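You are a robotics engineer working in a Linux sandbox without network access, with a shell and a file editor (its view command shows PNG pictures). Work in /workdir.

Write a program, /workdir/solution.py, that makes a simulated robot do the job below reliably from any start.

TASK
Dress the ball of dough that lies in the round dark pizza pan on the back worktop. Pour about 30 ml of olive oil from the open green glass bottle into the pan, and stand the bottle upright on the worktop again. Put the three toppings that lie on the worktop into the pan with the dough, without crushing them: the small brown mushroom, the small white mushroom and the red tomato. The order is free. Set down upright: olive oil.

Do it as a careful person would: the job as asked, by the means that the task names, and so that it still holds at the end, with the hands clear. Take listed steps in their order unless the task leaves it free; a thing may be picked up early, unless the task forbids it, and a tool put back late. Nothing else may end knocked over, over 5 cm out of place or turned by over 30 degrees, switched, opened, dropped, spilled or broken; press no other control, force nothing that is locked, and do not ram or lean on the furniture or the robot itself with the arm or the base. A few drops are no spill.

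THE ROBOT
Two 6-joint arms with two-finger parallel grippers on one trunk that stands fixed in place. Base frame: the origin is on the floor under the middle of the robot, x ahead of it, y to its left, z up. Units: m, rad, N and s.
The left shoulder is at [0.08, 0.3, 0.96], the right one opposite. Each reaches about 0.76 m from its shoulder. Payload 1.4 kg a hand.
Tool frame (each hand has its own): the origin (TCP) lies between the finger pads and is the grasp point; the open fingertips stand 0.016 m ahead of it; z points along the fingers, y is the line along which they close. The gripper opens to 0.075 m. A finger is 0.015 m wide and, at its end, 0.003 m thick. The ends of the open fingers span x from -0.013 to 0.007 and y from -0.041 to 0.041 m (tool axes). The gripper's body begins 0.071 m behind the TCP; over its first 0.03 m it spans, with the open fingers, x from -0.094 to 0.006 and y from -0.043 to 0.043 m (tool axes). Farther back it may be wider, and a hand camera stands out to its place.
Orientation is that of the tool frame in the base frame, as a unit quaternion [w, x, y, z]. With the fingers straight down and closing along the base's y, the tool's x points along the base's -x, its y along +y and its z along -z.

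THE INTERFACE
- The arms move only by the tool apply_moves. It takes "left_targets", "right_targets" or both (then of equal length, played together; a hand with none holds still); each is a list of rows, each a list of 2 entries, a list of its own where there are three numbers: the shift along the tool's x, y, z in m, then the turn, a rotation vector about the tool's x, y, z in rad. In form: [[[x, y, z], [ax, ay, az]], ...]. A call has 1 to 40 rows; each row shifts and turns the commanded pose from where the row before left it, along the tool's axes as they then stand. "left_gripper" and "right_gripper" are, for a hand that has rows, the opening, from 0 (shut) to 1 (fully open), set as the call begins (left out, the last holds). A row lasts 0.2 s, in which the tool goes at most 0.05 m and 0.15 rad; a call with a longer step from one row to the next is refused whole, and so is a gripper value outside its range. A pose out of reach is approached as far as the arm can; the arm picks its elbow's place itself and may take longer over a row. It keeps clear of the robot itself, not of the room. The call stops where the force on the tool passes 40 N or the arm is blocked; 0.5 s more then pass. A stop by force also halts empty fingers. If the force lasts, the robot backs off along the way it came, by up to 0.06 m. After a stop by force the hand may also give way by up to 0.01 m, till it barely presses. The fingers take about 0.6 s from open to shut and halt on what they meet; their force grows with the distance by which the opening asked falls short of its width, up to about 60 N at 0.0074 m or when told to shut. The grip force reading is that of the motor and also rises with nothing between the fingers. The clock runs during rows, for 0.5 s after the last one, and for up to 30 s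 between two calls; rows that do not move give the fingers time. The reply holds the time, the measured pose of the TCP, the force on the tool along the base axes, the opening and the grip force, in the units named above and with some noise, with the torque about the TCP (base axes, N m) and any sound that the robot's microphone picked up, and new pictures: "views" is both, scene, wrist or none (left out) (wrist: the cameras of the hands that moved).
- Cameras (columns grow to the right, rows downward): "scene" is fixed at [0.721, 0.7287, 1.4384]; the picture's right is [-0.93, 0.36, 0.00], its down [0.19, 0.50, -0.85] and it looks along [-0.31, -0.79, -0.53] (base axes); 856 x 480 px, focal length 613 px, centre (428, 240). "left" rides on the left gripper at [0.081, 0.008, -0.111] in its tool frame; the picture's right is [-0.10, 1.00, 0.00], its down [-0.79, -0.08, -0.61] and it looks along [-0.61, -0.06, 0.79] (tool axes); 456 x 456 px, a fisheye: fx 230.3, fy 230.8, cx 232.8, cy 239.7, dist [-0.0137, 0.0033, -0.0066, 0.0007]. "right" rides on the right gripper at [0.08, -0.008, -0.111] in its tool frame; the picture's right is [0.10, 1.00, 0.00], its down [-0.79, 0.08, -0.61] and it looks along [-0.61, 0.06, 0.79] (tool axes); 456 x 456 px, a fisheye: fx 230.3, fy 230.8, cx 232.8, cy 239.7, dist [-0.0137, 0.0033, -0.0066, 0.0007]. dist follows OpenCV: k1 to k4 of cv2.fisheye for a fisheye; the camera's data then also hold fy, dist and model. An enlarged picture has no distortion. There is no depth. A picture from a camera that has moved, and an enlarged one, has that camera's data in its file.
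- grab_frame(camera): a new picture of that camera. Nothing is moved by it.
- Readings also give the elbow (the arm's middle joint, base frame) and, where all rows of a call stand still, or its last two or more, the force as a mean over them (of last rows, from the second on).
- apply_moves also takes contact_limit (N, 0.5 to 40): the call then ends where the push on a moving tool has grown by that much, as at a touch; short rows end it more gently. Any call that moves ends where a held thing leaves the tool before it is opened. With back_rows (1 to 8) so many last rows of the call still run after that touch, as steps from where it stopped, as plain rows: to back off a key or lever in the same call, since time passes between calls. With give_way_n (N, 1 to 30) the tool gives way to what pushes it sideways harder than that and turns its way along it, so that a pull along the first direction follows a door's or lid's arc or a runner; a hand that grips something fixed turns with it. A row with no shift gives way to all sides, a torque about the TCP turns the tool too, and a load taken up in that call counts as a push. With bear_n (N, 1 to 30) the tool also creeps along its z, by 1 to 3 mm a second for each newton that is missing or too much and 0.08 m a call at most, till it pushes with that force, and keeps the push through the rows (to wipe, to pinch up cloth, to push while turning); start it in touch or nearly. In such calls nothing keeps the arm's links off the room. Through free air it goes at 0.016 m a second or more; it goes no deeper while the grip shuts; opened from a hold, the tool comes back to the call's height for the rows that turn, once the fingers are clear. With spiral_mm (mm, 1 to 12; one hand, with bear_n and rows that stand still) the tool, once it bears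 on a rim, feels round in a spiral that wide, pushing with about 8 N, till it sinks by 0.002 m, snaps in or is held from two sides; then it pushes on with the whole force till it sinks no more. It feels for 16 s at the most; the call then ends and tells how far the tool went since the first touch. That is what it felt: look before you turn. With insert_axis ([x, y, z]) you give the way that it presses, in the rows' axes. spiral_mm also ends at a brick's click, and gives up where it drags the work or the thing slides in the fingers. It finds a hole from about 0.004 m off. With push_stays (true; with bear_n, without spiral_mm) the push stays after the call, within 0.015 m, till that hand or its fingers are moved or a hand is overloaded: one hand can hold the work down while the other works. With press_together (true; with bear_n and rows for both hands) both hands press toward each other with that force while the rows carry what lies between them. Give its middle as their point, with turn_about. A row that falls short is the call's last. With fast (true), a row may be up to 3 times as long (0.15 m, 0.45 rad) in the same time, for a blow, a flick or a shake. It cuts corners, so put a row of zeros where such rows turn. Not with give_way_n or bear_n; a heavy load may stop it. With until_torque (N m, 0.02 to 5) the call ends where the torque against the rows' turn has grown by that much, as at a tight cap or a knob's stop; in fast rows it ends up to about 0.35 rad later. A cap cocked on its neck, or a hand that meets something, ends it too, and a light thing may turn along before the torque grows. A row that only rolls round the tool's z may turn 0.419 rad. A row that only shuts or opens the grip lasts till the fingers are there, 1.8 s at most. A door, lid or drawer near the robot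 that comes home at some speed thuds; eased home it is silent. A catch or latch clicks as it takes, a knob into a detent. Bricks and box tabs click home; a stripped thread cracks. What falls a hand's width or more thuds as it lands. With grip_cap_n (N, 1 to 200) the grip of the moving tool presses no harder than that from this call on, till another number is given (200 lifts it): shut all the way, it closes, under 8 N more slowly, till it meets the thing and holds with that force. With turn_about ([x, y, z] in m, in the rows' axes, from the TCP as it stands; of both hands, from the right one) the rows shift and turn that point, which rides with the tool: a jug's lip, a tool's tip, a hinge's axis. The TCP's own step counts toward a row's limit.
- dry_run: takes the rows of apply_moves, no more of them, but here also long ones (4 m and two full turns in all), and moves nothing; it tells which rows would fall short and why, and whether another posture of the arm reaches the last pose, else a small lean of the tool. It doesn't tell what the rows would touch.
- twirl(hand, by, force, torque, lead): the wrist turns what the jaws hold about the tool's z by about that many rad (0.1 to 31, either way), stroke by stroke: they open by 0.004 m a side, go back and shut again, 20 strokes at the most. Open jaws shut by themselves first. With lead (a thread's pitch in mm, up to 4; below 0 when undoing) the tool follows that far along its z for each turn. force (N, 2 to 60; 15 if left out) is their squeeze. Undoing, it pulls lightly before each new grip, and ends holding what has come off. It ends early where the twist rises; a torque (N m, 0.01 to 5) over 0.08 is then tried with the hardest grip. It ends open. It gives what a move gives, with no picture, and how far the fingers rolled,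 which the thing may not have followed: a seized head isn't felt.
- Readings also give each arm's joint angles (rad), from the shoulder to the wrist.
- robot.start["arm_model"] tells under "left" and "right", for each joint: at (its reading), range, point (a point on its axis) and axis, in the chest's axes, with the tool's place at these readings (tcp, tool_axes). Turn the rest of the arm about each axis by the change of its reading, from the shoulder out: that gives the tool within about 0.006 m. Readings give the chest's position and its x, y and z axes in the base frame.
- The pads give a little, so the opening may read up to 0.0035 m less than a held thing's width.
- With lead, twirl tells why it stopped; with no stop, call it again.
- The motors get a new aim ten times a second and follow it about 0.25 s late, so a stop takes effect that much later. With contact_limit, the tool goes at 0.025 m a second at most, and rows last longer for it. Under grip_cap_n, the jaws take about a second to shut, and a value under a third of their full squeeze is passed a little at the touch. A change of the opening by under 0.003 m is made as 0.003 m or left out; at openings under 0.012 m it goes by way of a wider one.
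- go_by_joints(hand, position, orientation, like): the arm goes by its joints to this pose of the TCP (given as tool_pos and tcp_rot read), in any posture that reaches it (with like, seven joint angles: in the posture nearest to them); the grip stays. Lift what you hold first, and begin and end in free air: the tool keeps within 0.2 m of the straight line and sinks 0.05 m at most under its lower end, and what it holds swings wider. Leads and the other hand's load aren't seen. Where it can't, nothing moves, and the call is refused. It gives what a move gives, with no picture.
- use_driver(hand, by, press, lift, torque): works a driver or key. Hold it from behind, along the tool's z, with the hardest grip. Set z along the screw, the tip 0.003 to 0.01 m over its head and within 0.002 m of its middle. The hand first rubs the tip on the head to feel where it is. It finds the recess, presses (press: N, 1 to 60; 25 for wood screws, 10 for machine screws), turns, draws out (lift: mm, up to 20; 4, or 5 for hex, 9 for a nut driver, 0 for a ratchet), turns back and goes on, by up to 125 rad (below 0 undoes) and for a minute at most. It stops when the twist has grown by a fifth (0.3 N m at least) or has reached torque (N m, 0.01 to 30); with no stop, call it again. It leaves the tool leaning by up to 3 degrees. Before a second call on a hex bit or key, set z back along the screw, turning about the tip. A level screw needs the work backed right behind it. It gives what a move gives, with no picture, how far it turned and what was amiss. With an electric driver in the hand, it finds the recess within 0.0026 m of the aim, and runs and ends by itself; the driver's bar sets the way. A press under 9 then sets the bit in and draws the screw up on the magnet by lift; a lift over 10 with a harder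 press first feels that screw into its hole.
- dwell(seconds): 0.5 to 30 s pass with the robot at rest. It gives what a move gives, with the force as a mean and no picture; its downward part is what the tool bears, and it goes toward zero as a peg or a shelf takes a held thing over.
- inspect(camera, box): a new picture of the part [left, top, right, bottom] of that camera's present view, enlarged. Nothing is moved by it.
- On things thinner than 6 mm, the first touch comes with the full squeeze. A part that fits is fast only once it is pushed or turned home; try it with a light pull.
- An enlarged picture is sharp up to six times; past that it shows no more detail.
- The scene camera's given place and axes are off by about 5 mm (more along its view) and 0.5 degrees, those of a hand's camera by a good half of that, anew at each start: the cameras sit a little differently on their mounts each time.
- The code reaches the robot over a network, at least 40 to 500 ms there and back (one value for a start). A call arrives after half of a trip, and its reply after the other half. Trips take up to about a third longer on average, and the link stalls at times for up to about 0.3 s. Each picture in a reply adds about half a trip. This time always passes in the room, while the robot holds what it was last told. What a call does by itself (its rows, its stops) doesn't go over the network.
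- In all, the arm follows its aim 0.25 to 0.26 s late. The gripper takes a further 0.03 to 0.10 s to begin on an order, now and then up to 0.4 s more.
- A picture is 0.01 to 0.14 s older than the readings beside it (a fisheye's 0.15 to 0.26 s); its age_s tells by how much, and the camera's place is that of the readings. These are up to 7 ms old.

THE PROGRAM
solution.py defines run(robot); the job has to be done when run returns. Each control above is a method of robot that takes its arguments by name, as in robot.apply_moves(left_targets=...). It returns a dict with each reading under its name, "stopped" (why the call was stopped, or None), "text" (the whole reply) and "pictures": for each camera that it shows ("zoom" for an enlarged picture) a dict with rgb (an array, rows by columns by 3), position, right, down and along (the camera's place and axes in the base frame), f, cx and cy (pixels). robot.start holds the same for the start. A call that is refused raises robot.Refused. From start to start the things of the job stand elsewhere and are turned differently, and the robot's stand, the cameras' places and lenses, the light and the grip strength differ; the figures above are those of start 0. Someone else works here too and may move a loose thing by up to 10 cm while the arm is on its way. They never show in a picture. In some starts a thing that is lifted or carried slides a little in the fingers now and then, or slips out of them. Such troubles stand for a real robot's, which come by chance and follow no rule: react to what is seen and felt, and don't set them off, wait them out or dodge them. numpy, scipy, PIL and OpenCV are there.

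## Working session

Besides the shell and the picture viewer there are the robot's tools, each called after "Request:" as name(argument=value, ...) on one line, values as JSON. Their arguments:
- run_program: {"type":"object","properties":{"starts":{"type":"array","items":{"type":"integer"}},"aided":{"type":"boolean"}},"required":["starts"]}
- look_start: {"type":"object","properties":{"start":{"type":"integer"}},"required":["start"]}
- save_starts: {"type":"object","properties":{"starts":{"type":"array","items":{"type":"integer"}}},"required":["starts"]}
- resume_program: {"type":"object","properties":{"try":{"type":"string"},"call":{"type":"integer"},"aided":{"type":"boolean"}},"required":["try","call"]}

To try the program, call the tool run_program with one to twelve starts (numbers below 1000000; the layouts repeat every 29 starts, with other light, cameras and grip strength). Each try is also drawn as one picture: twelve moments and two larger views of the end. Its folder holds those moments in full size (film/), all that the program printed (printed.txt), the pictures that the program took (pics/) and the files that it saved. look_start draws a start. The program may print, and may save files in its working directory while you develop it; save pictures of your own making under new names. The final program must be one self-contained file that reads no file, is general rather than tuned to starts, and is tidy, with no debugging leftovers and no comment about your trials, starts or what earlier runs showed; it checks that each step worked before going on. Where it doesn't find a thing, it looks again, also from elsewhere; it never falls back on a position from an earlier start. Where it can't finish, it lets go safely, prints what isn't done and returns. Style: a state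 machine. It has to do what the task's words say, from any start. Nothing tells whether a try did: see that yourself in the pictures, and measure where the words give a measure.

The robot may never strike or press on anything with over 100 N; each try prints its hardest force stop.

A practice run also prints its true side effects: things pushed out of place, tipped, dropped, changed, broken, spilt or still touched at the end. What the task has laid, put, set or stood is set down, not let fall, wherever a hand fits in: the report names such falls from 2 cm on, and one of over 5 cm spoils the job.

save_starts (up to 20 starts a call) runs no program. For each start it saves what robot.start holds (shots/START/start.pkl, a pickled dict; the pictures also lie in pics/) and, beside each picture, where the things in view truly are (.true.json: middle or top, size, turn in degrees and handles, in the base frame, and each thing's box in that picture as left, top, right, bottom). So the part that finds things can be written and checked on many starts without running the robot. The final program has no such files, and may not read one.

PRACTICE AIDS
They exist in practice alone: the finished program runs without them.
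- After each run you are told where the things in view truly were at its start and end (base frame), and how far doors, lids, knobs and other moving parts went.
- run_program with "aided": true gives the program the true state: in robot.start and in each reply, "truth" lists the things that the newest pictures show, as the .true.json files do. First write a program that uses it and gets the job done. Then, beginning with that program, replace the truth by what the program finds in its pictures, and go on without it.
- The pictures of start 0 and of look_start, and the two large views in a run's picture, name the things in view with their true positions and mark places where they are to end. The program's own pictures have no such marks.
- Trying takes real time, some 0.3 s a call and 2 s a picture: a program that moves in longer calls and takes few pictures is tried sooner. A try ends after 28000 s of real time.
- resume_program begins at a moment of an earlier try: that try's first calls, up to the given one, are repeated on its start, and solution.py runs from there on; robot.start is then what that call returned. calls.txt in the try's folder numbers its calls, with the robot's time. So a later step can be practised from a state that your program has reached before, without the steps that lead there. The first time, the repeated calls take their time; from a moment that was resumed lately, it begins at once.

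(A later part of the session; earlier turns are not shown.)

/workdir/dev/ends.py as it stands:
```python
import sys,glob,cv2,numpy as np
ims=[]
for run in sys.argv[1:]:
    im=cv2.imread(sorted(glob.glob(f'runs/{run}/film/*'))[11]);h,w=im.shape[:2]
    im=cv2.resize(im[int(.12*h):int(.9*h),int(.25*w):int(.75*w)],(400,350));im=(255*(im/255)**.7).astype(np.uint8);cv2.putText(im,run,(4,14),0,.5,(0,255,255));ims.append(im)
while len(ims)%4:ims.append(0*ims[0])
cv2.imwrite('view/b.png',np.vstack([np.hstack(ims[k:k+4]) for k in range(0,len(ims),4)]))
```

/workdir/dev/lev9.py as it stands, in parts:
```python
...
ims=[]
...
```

View /workdir/view/a.png

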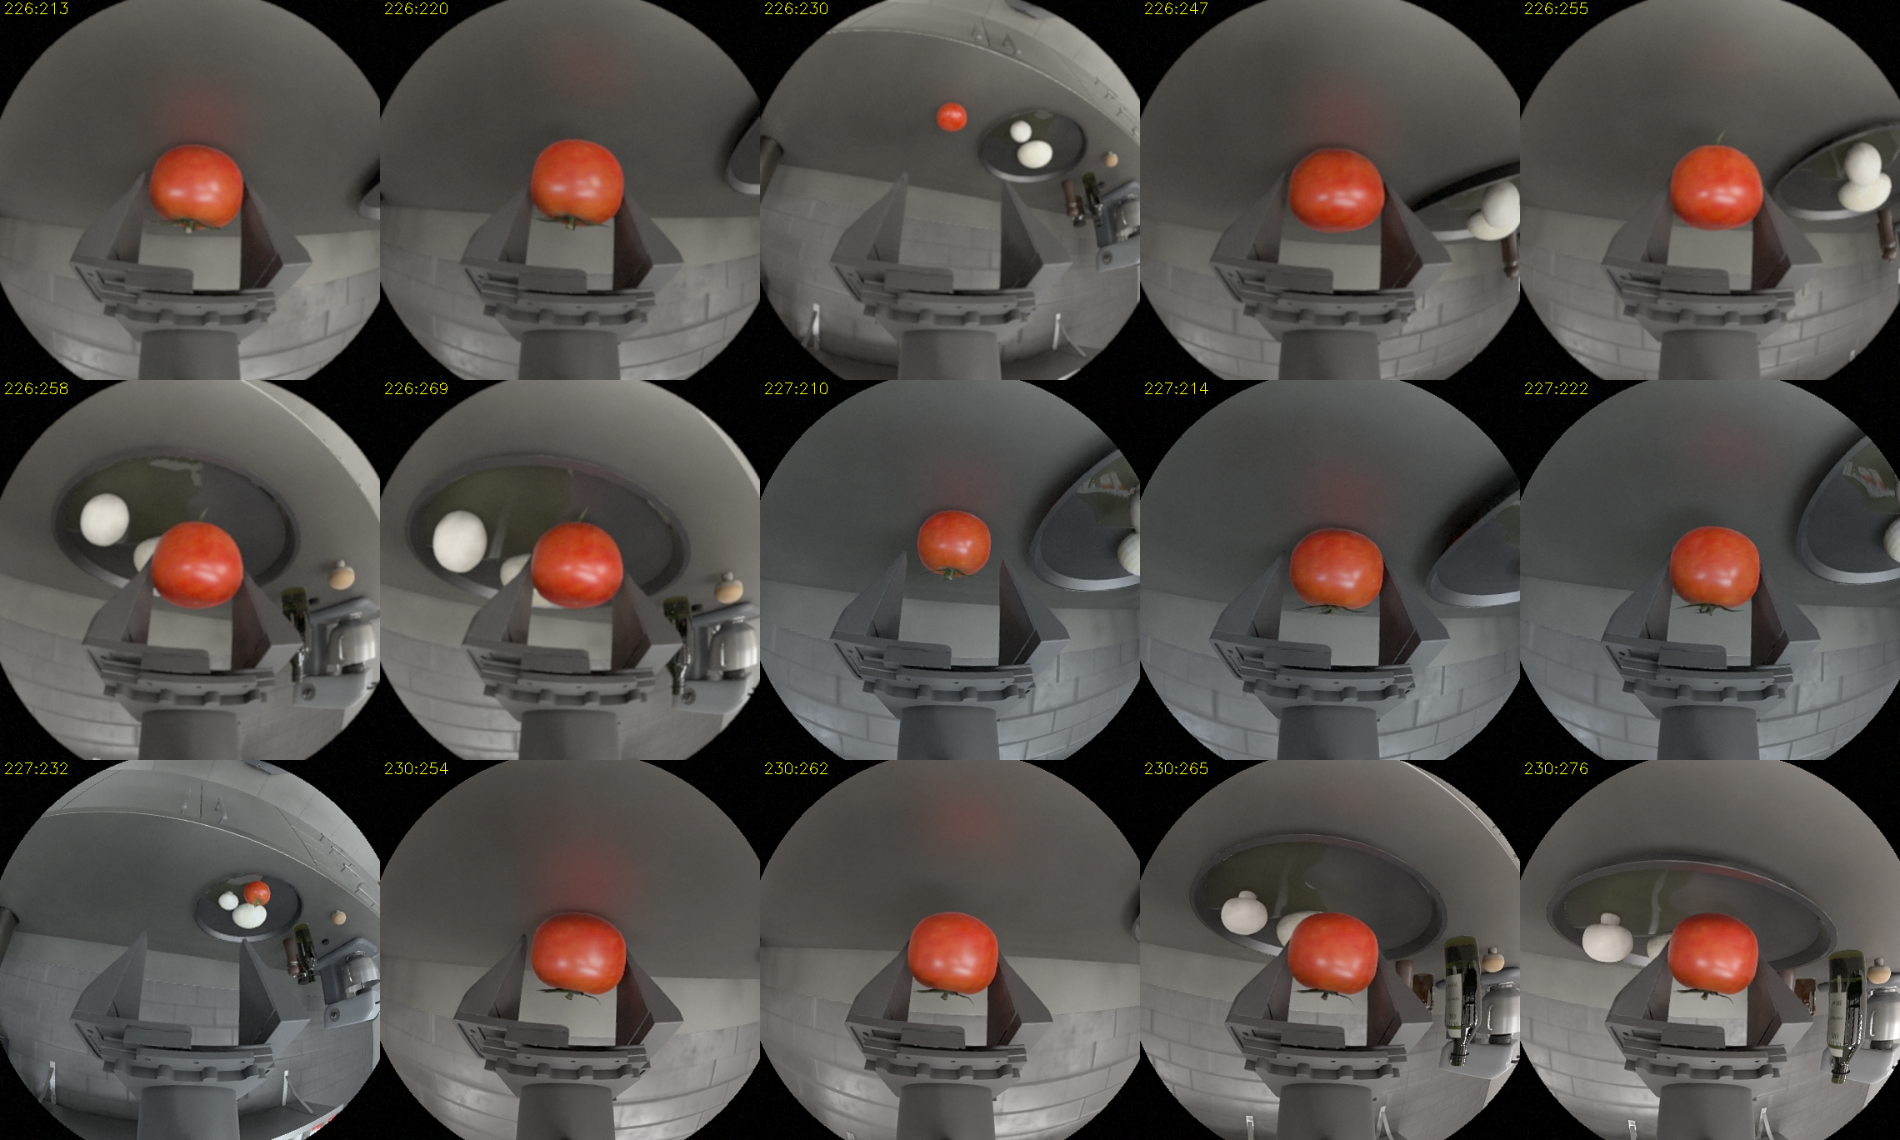

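```bash
cd /workdir; R=$(cd runs; ls -d 034_*); python dev/lev5.py $R | sed -E 's/rim.*eye[^|]*//' ; python dev/lev4.py $R; python dev/ends.py $R
```

```text
225 est 29 | held 46.8 35.5 30.2 (0.050 0.050) | stand 46.7 36.0 28.6 (0.035 0.033)
226 est 30 | held 48.0 39.0 24.0 (0.047 0.035) | stand 74.2 64.0 27.2 (0.029 0.022)
227 est 31 | held 57.4 45.7 31.2 (0.050 0.049) | stand 58.1 46.9 29.9 (0.041 0.036)
228 est 30 | held 55.1 42.4 33.9 (0.050 0.028) | stand 55.6 43.7 31.8 (0.036 0.033)
229 est 29 | held 58.0 47.4 28.3 (0.047 0.044) | stand 61.4 55.3 16.3 (0.030 0.015)
230 est 31 | held 46.9 36.6 27.5 (0.050 0.049) | stand 49.7 39.1 28.3 (0.034 0.030)
231 est 30 | held 42.9 30.2 33.9 (0.022 0.014) | stand 65.2 56.1 24.3 (0.021 0.024)
232 est 29 | held 62.0 50.3 31.2 (0.047 0.035) | stand 62.3 49.9 33.1 (0.023 0.023)
233 est 29 | held 52.2 41.5 28.6 (0.050 0.049) | stand 53.5 42.2 30.2 (0.033 0.041)
234 est 29 | held 52.5 41.4 29.6 (0.050 0.049) | stand 54.7 42.9 31.5 (0.045 0.040)
235 est 33 | held 56.3 43.7 33.6 (0.050 0.049) | stand 56.3 43.4 34.4 (0.038 0.027)
236 est 29 | held 56.9 46.3 28.3 (0.050 0.050) | stand 59.1 46.9 32.6 (0.034 0.035)
```

View /workdir/view/a.png

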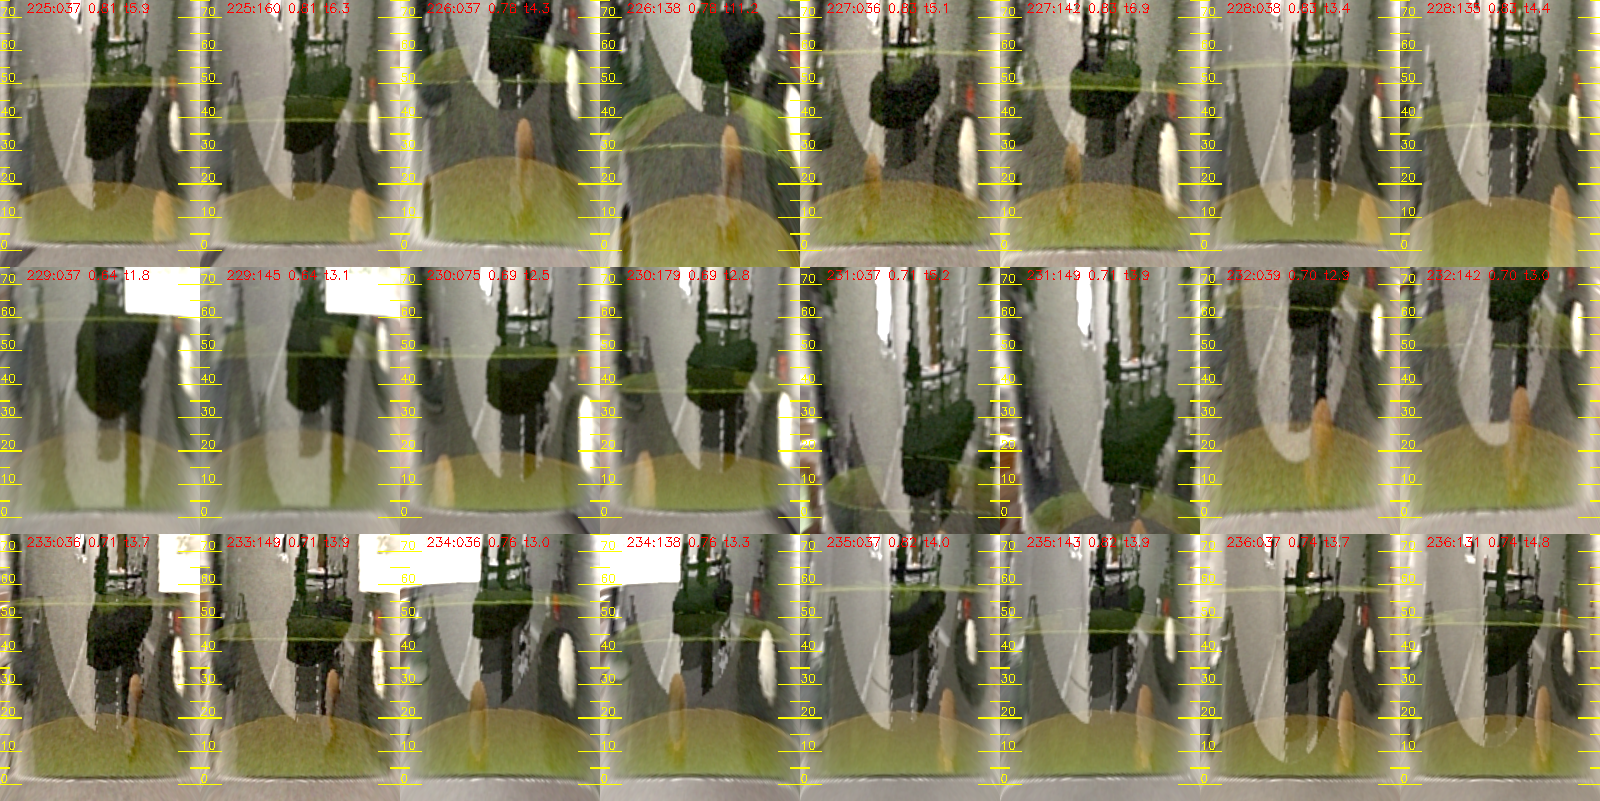

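View /workdir/view/b.png

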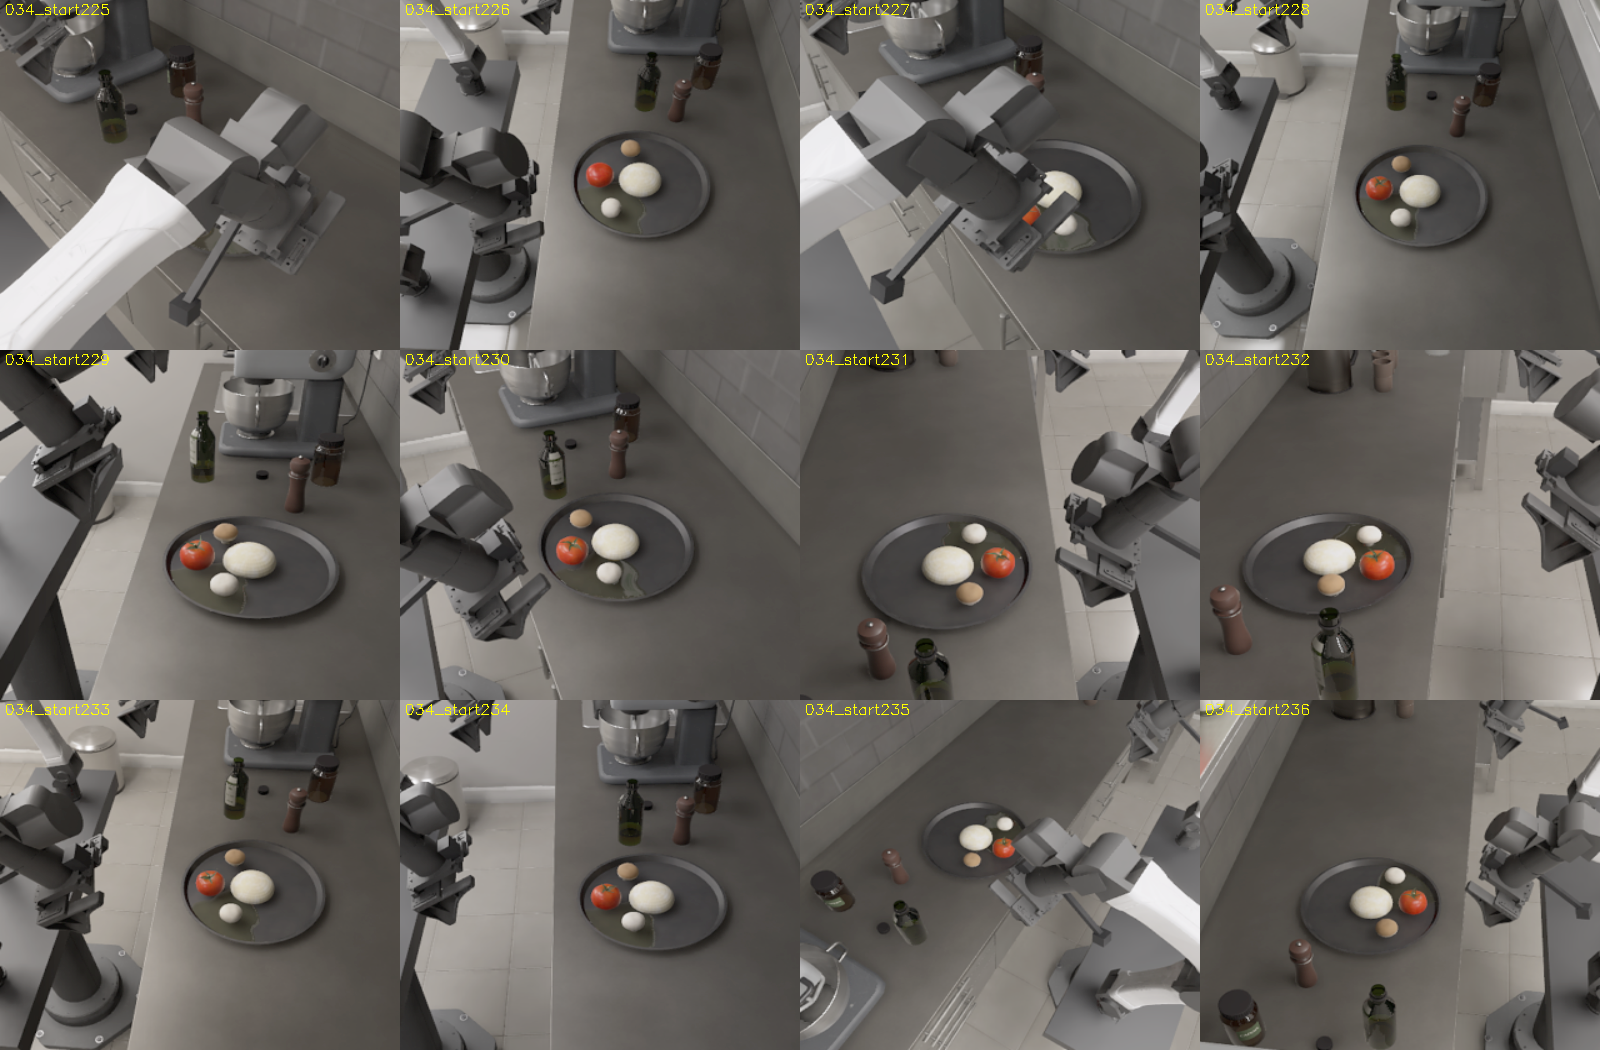

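```bash
cd /workdir; python dev/lev3.py 034_start226 034_start228 034_start229 034_start231; python - <<'E'
import cv2,numpy as np,glob
a=cv2.imread('view/a.png');ims=[]
for r,ks in (('034_start231',None),('034_start226',None)):
    F=sorted(glob.glob(f'runs/{r}/pics/*.png'));z=[k for k,f in enumerate(F) if 'zoom' in f]
    pre=[f for f in F[:z[0]] if 'left' in f][-3:-1];post=[f for f in F[z[-1]:] if 'left' in f][:2]
    for f in pre+post:
        im=cv2.imread(f);im=(255*(im/255)**.6).astype(np.uint8);cv2.putText(im,f'{r[9:]}:{f[-12:-9]}',(4,16),0,.6,(0,255,255));ims.append(im)
cv2.imwrite('view/b.png',np.vstack([np.hstack(ims[:4]),np.hstack(ims[4:])]))
cv2.imwrite('view/a.png',cv2.resize(a,None,fx=1.4,fy=1.4))
E
```

```text
(no output)
```

View /workdir/view/a.png

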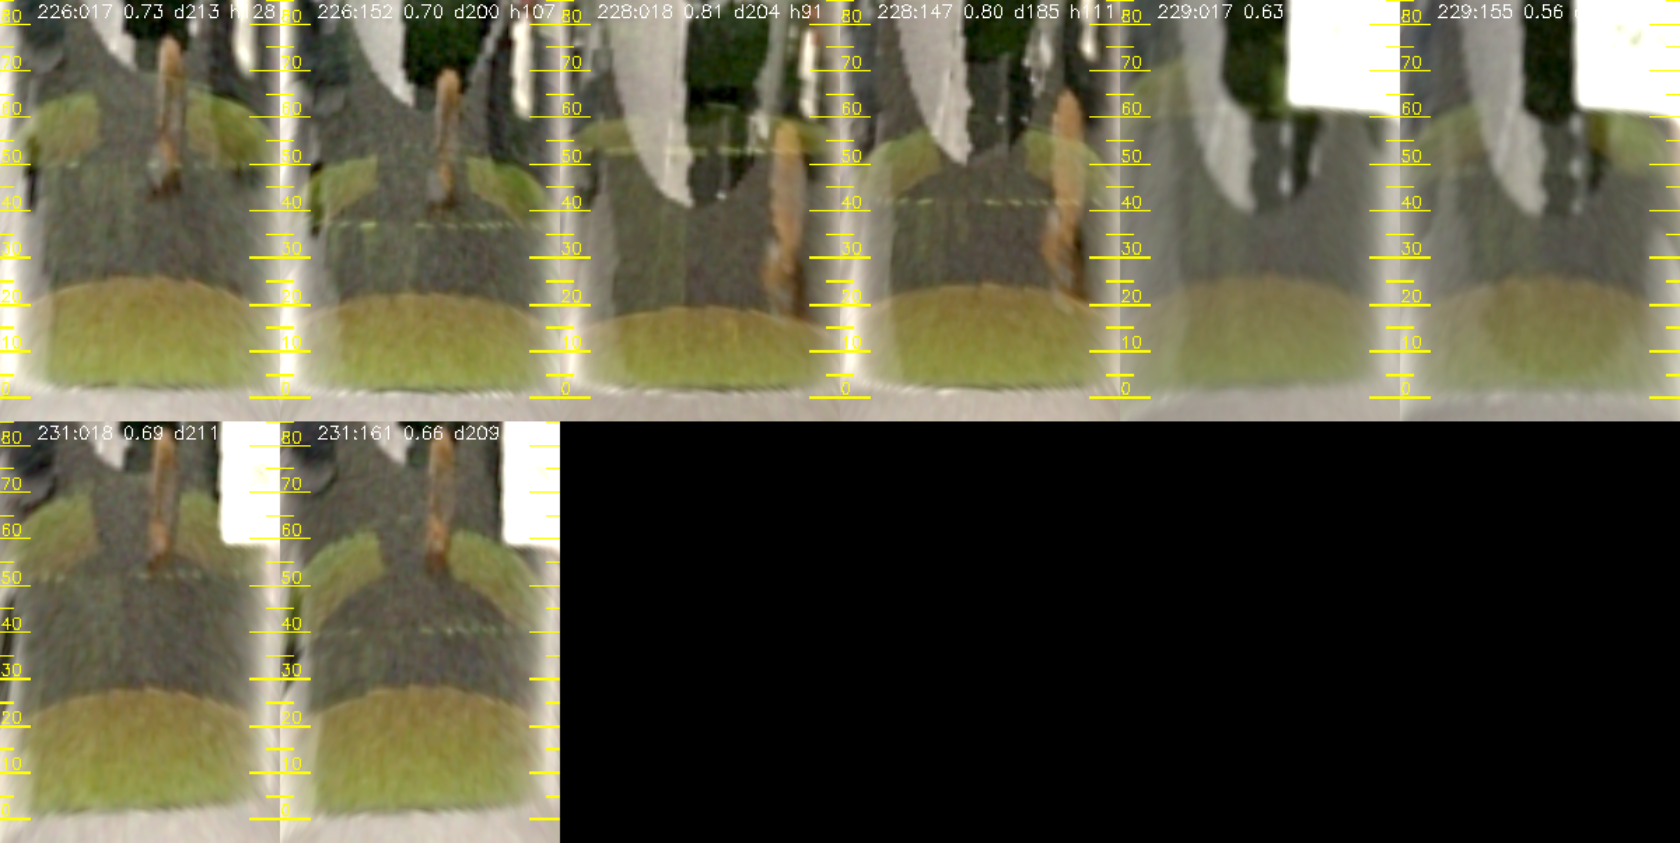

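View /workdir/view/b.png

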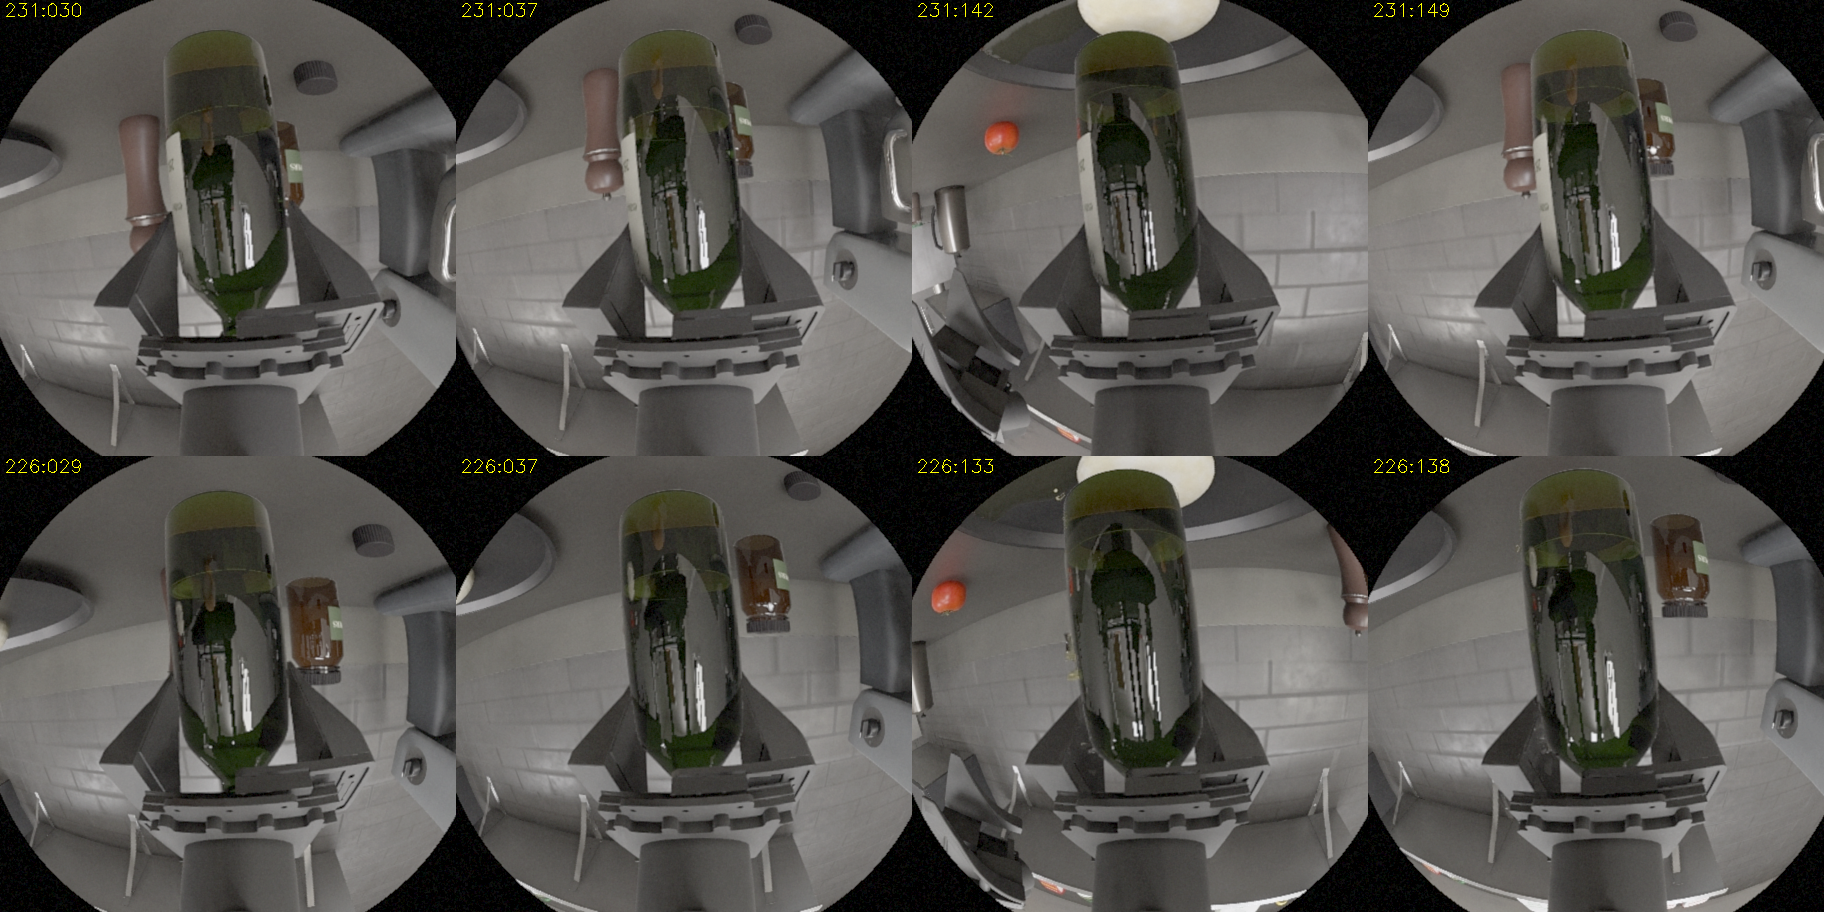

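```bash
cd /workdir; for r in runs/031_* runs/033_* runs/034_*; do echo -n "${r:5} "; ls $r/pics/*.png | xargs -n1 basename | sed -E 's/[0-9]+_(.).*/\1/' | tr -d '\n' | sed -E 's/z+/ Z /'; echo; done
```

```text
031_start203 lrslrslllllrlrr Z lllrrrrrlrrlrsrrrrrlrrlllllrlllrslrs
031_start204 lrslrslllllrlrr Z lllrrrrrlrrrrrrrlrrlllllrlllrs
031_start205 lrslrslllllrlrr Z lllrrrrrlrrlrsrrrrrlrrlllllrlllrs
031_start206 lrslrslllllrlrr Z lllrrrrrlrrrrrrrlrrlllllrlllrs
031_start207 lrslrslllllrlrr Z lllrrrrrlrrrrrrrlrrlllllrlllrs
031_start208 lrslrslllllrlrr Z lllrrrrrlrrrrrrrlrrlllllrlllrs
031_start209 lrslrslllllrlrr Z lllrrrrrlrrrrrrrlrrlllllrlllrs
031_start210 lrslrslllllrlrr Z lllrrrrrlrrrrrrrlrrlllllrlllrs
031_start211 lrslrslllllrlrr Z lllrrrrrlrrrrrrrlrlrlrrlllllrlllrs
031_start212 lrslrslllllrlrr Z lllrrrrrlrrrrrrrlrrlllllrlllrs
033_start213 lrslrslllllrlrr Z lllrrrrrlrrrrrrrlrrlllllrlllrs
033_start214 lrslrslllllrlrr Z lllrrrrrlrrrrrrrlrrlllllrlllrs
033_start215 lrslrslllllrlrr Z lllrrrrrlrrlrsrrrrrlrrlllllrlllrs
033_start216 lrslrslllllrlrr Z lllrrrrrlrrrrrrrlrrlllllrlllrs
033_start217 lrslrslllllrlrr Z lllrrrrrlrrrrrrrlrrlllllrlllrs
033_start218 lrslrslllllrlrr Z lllrrrrrlrrrrrrrlrrlllllrlllrs
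033_start219 lrslrslllllrlrr Z lllrrrrrlrrrrrrrlrrlllllrlllrs
033_start220 lrslrslllllrlrr Z lllrrrrrlrrrrrrrlrrlllllrlllrs
033_start221 lrslrslllllrlrr Z lllrrrrrlrrrrrrrlrrlllllrlllrs
033_start222 lrslrslllllrlrr Z lllrrrrrlrrrrrrrlrrlllllrlllrs
033_start223 lrslrslllllrlrr Z lllrrrrrlrrrrrrrlrrlllllrlllrs
033_start224 lrslrslllllrlrr Z lllrrrrrlrrrrrrrlrrlllllrlllrs
034_start225 lrslrslllllrlrr Z lllrrrrrlrrrrrrrlrrlllllrlllrs
034_start226 lrslrslllllrlrr Z lllrrrrrlrrrrrrlrsrrrrrlrrlllllrlllrs
034_start227 lrslrslllllrlrr Z lllrrrrrlrrrrrrlrslllllrlllrs
034_start228 lrslrslllllrlrr Z lllrrrrrlrrrrrrrlrrlllllrlllrs
034_start229 lrslrslllllrlrr Z lllrrrrrlrrrrrrrlrrlllllrlllrs
034_start230 lrslrslllllrslllllrlrr Z lllrrrrrlrrrrrrrlrrlllllrlllrs
034_start231 lrslrslllllrlrr Z lllrrrrrlrrrrrrrlrrlllllrlllrs
034_start232 lrslrslllllrlrr Z lllrrrrrlrrlrsrrrrrlrrlllllrlllrslrs
034_start233 lrslrslllllrlrr Z lllrrrrrlrrrrrrrlrrlllllrlllrs
034_start234 lrslrslllllrlrr Z lllrrrrrlrrrrrrrlrrlllllrlllrs
034_start235 lrslrslllllrlrr Z lllrrrrrlrrrrrrrlrrlllllrlllrs
034_start236 lrslrslllllrlrr Z lllrrrrrlrrrrrrrlrrlllllrlllrs
```

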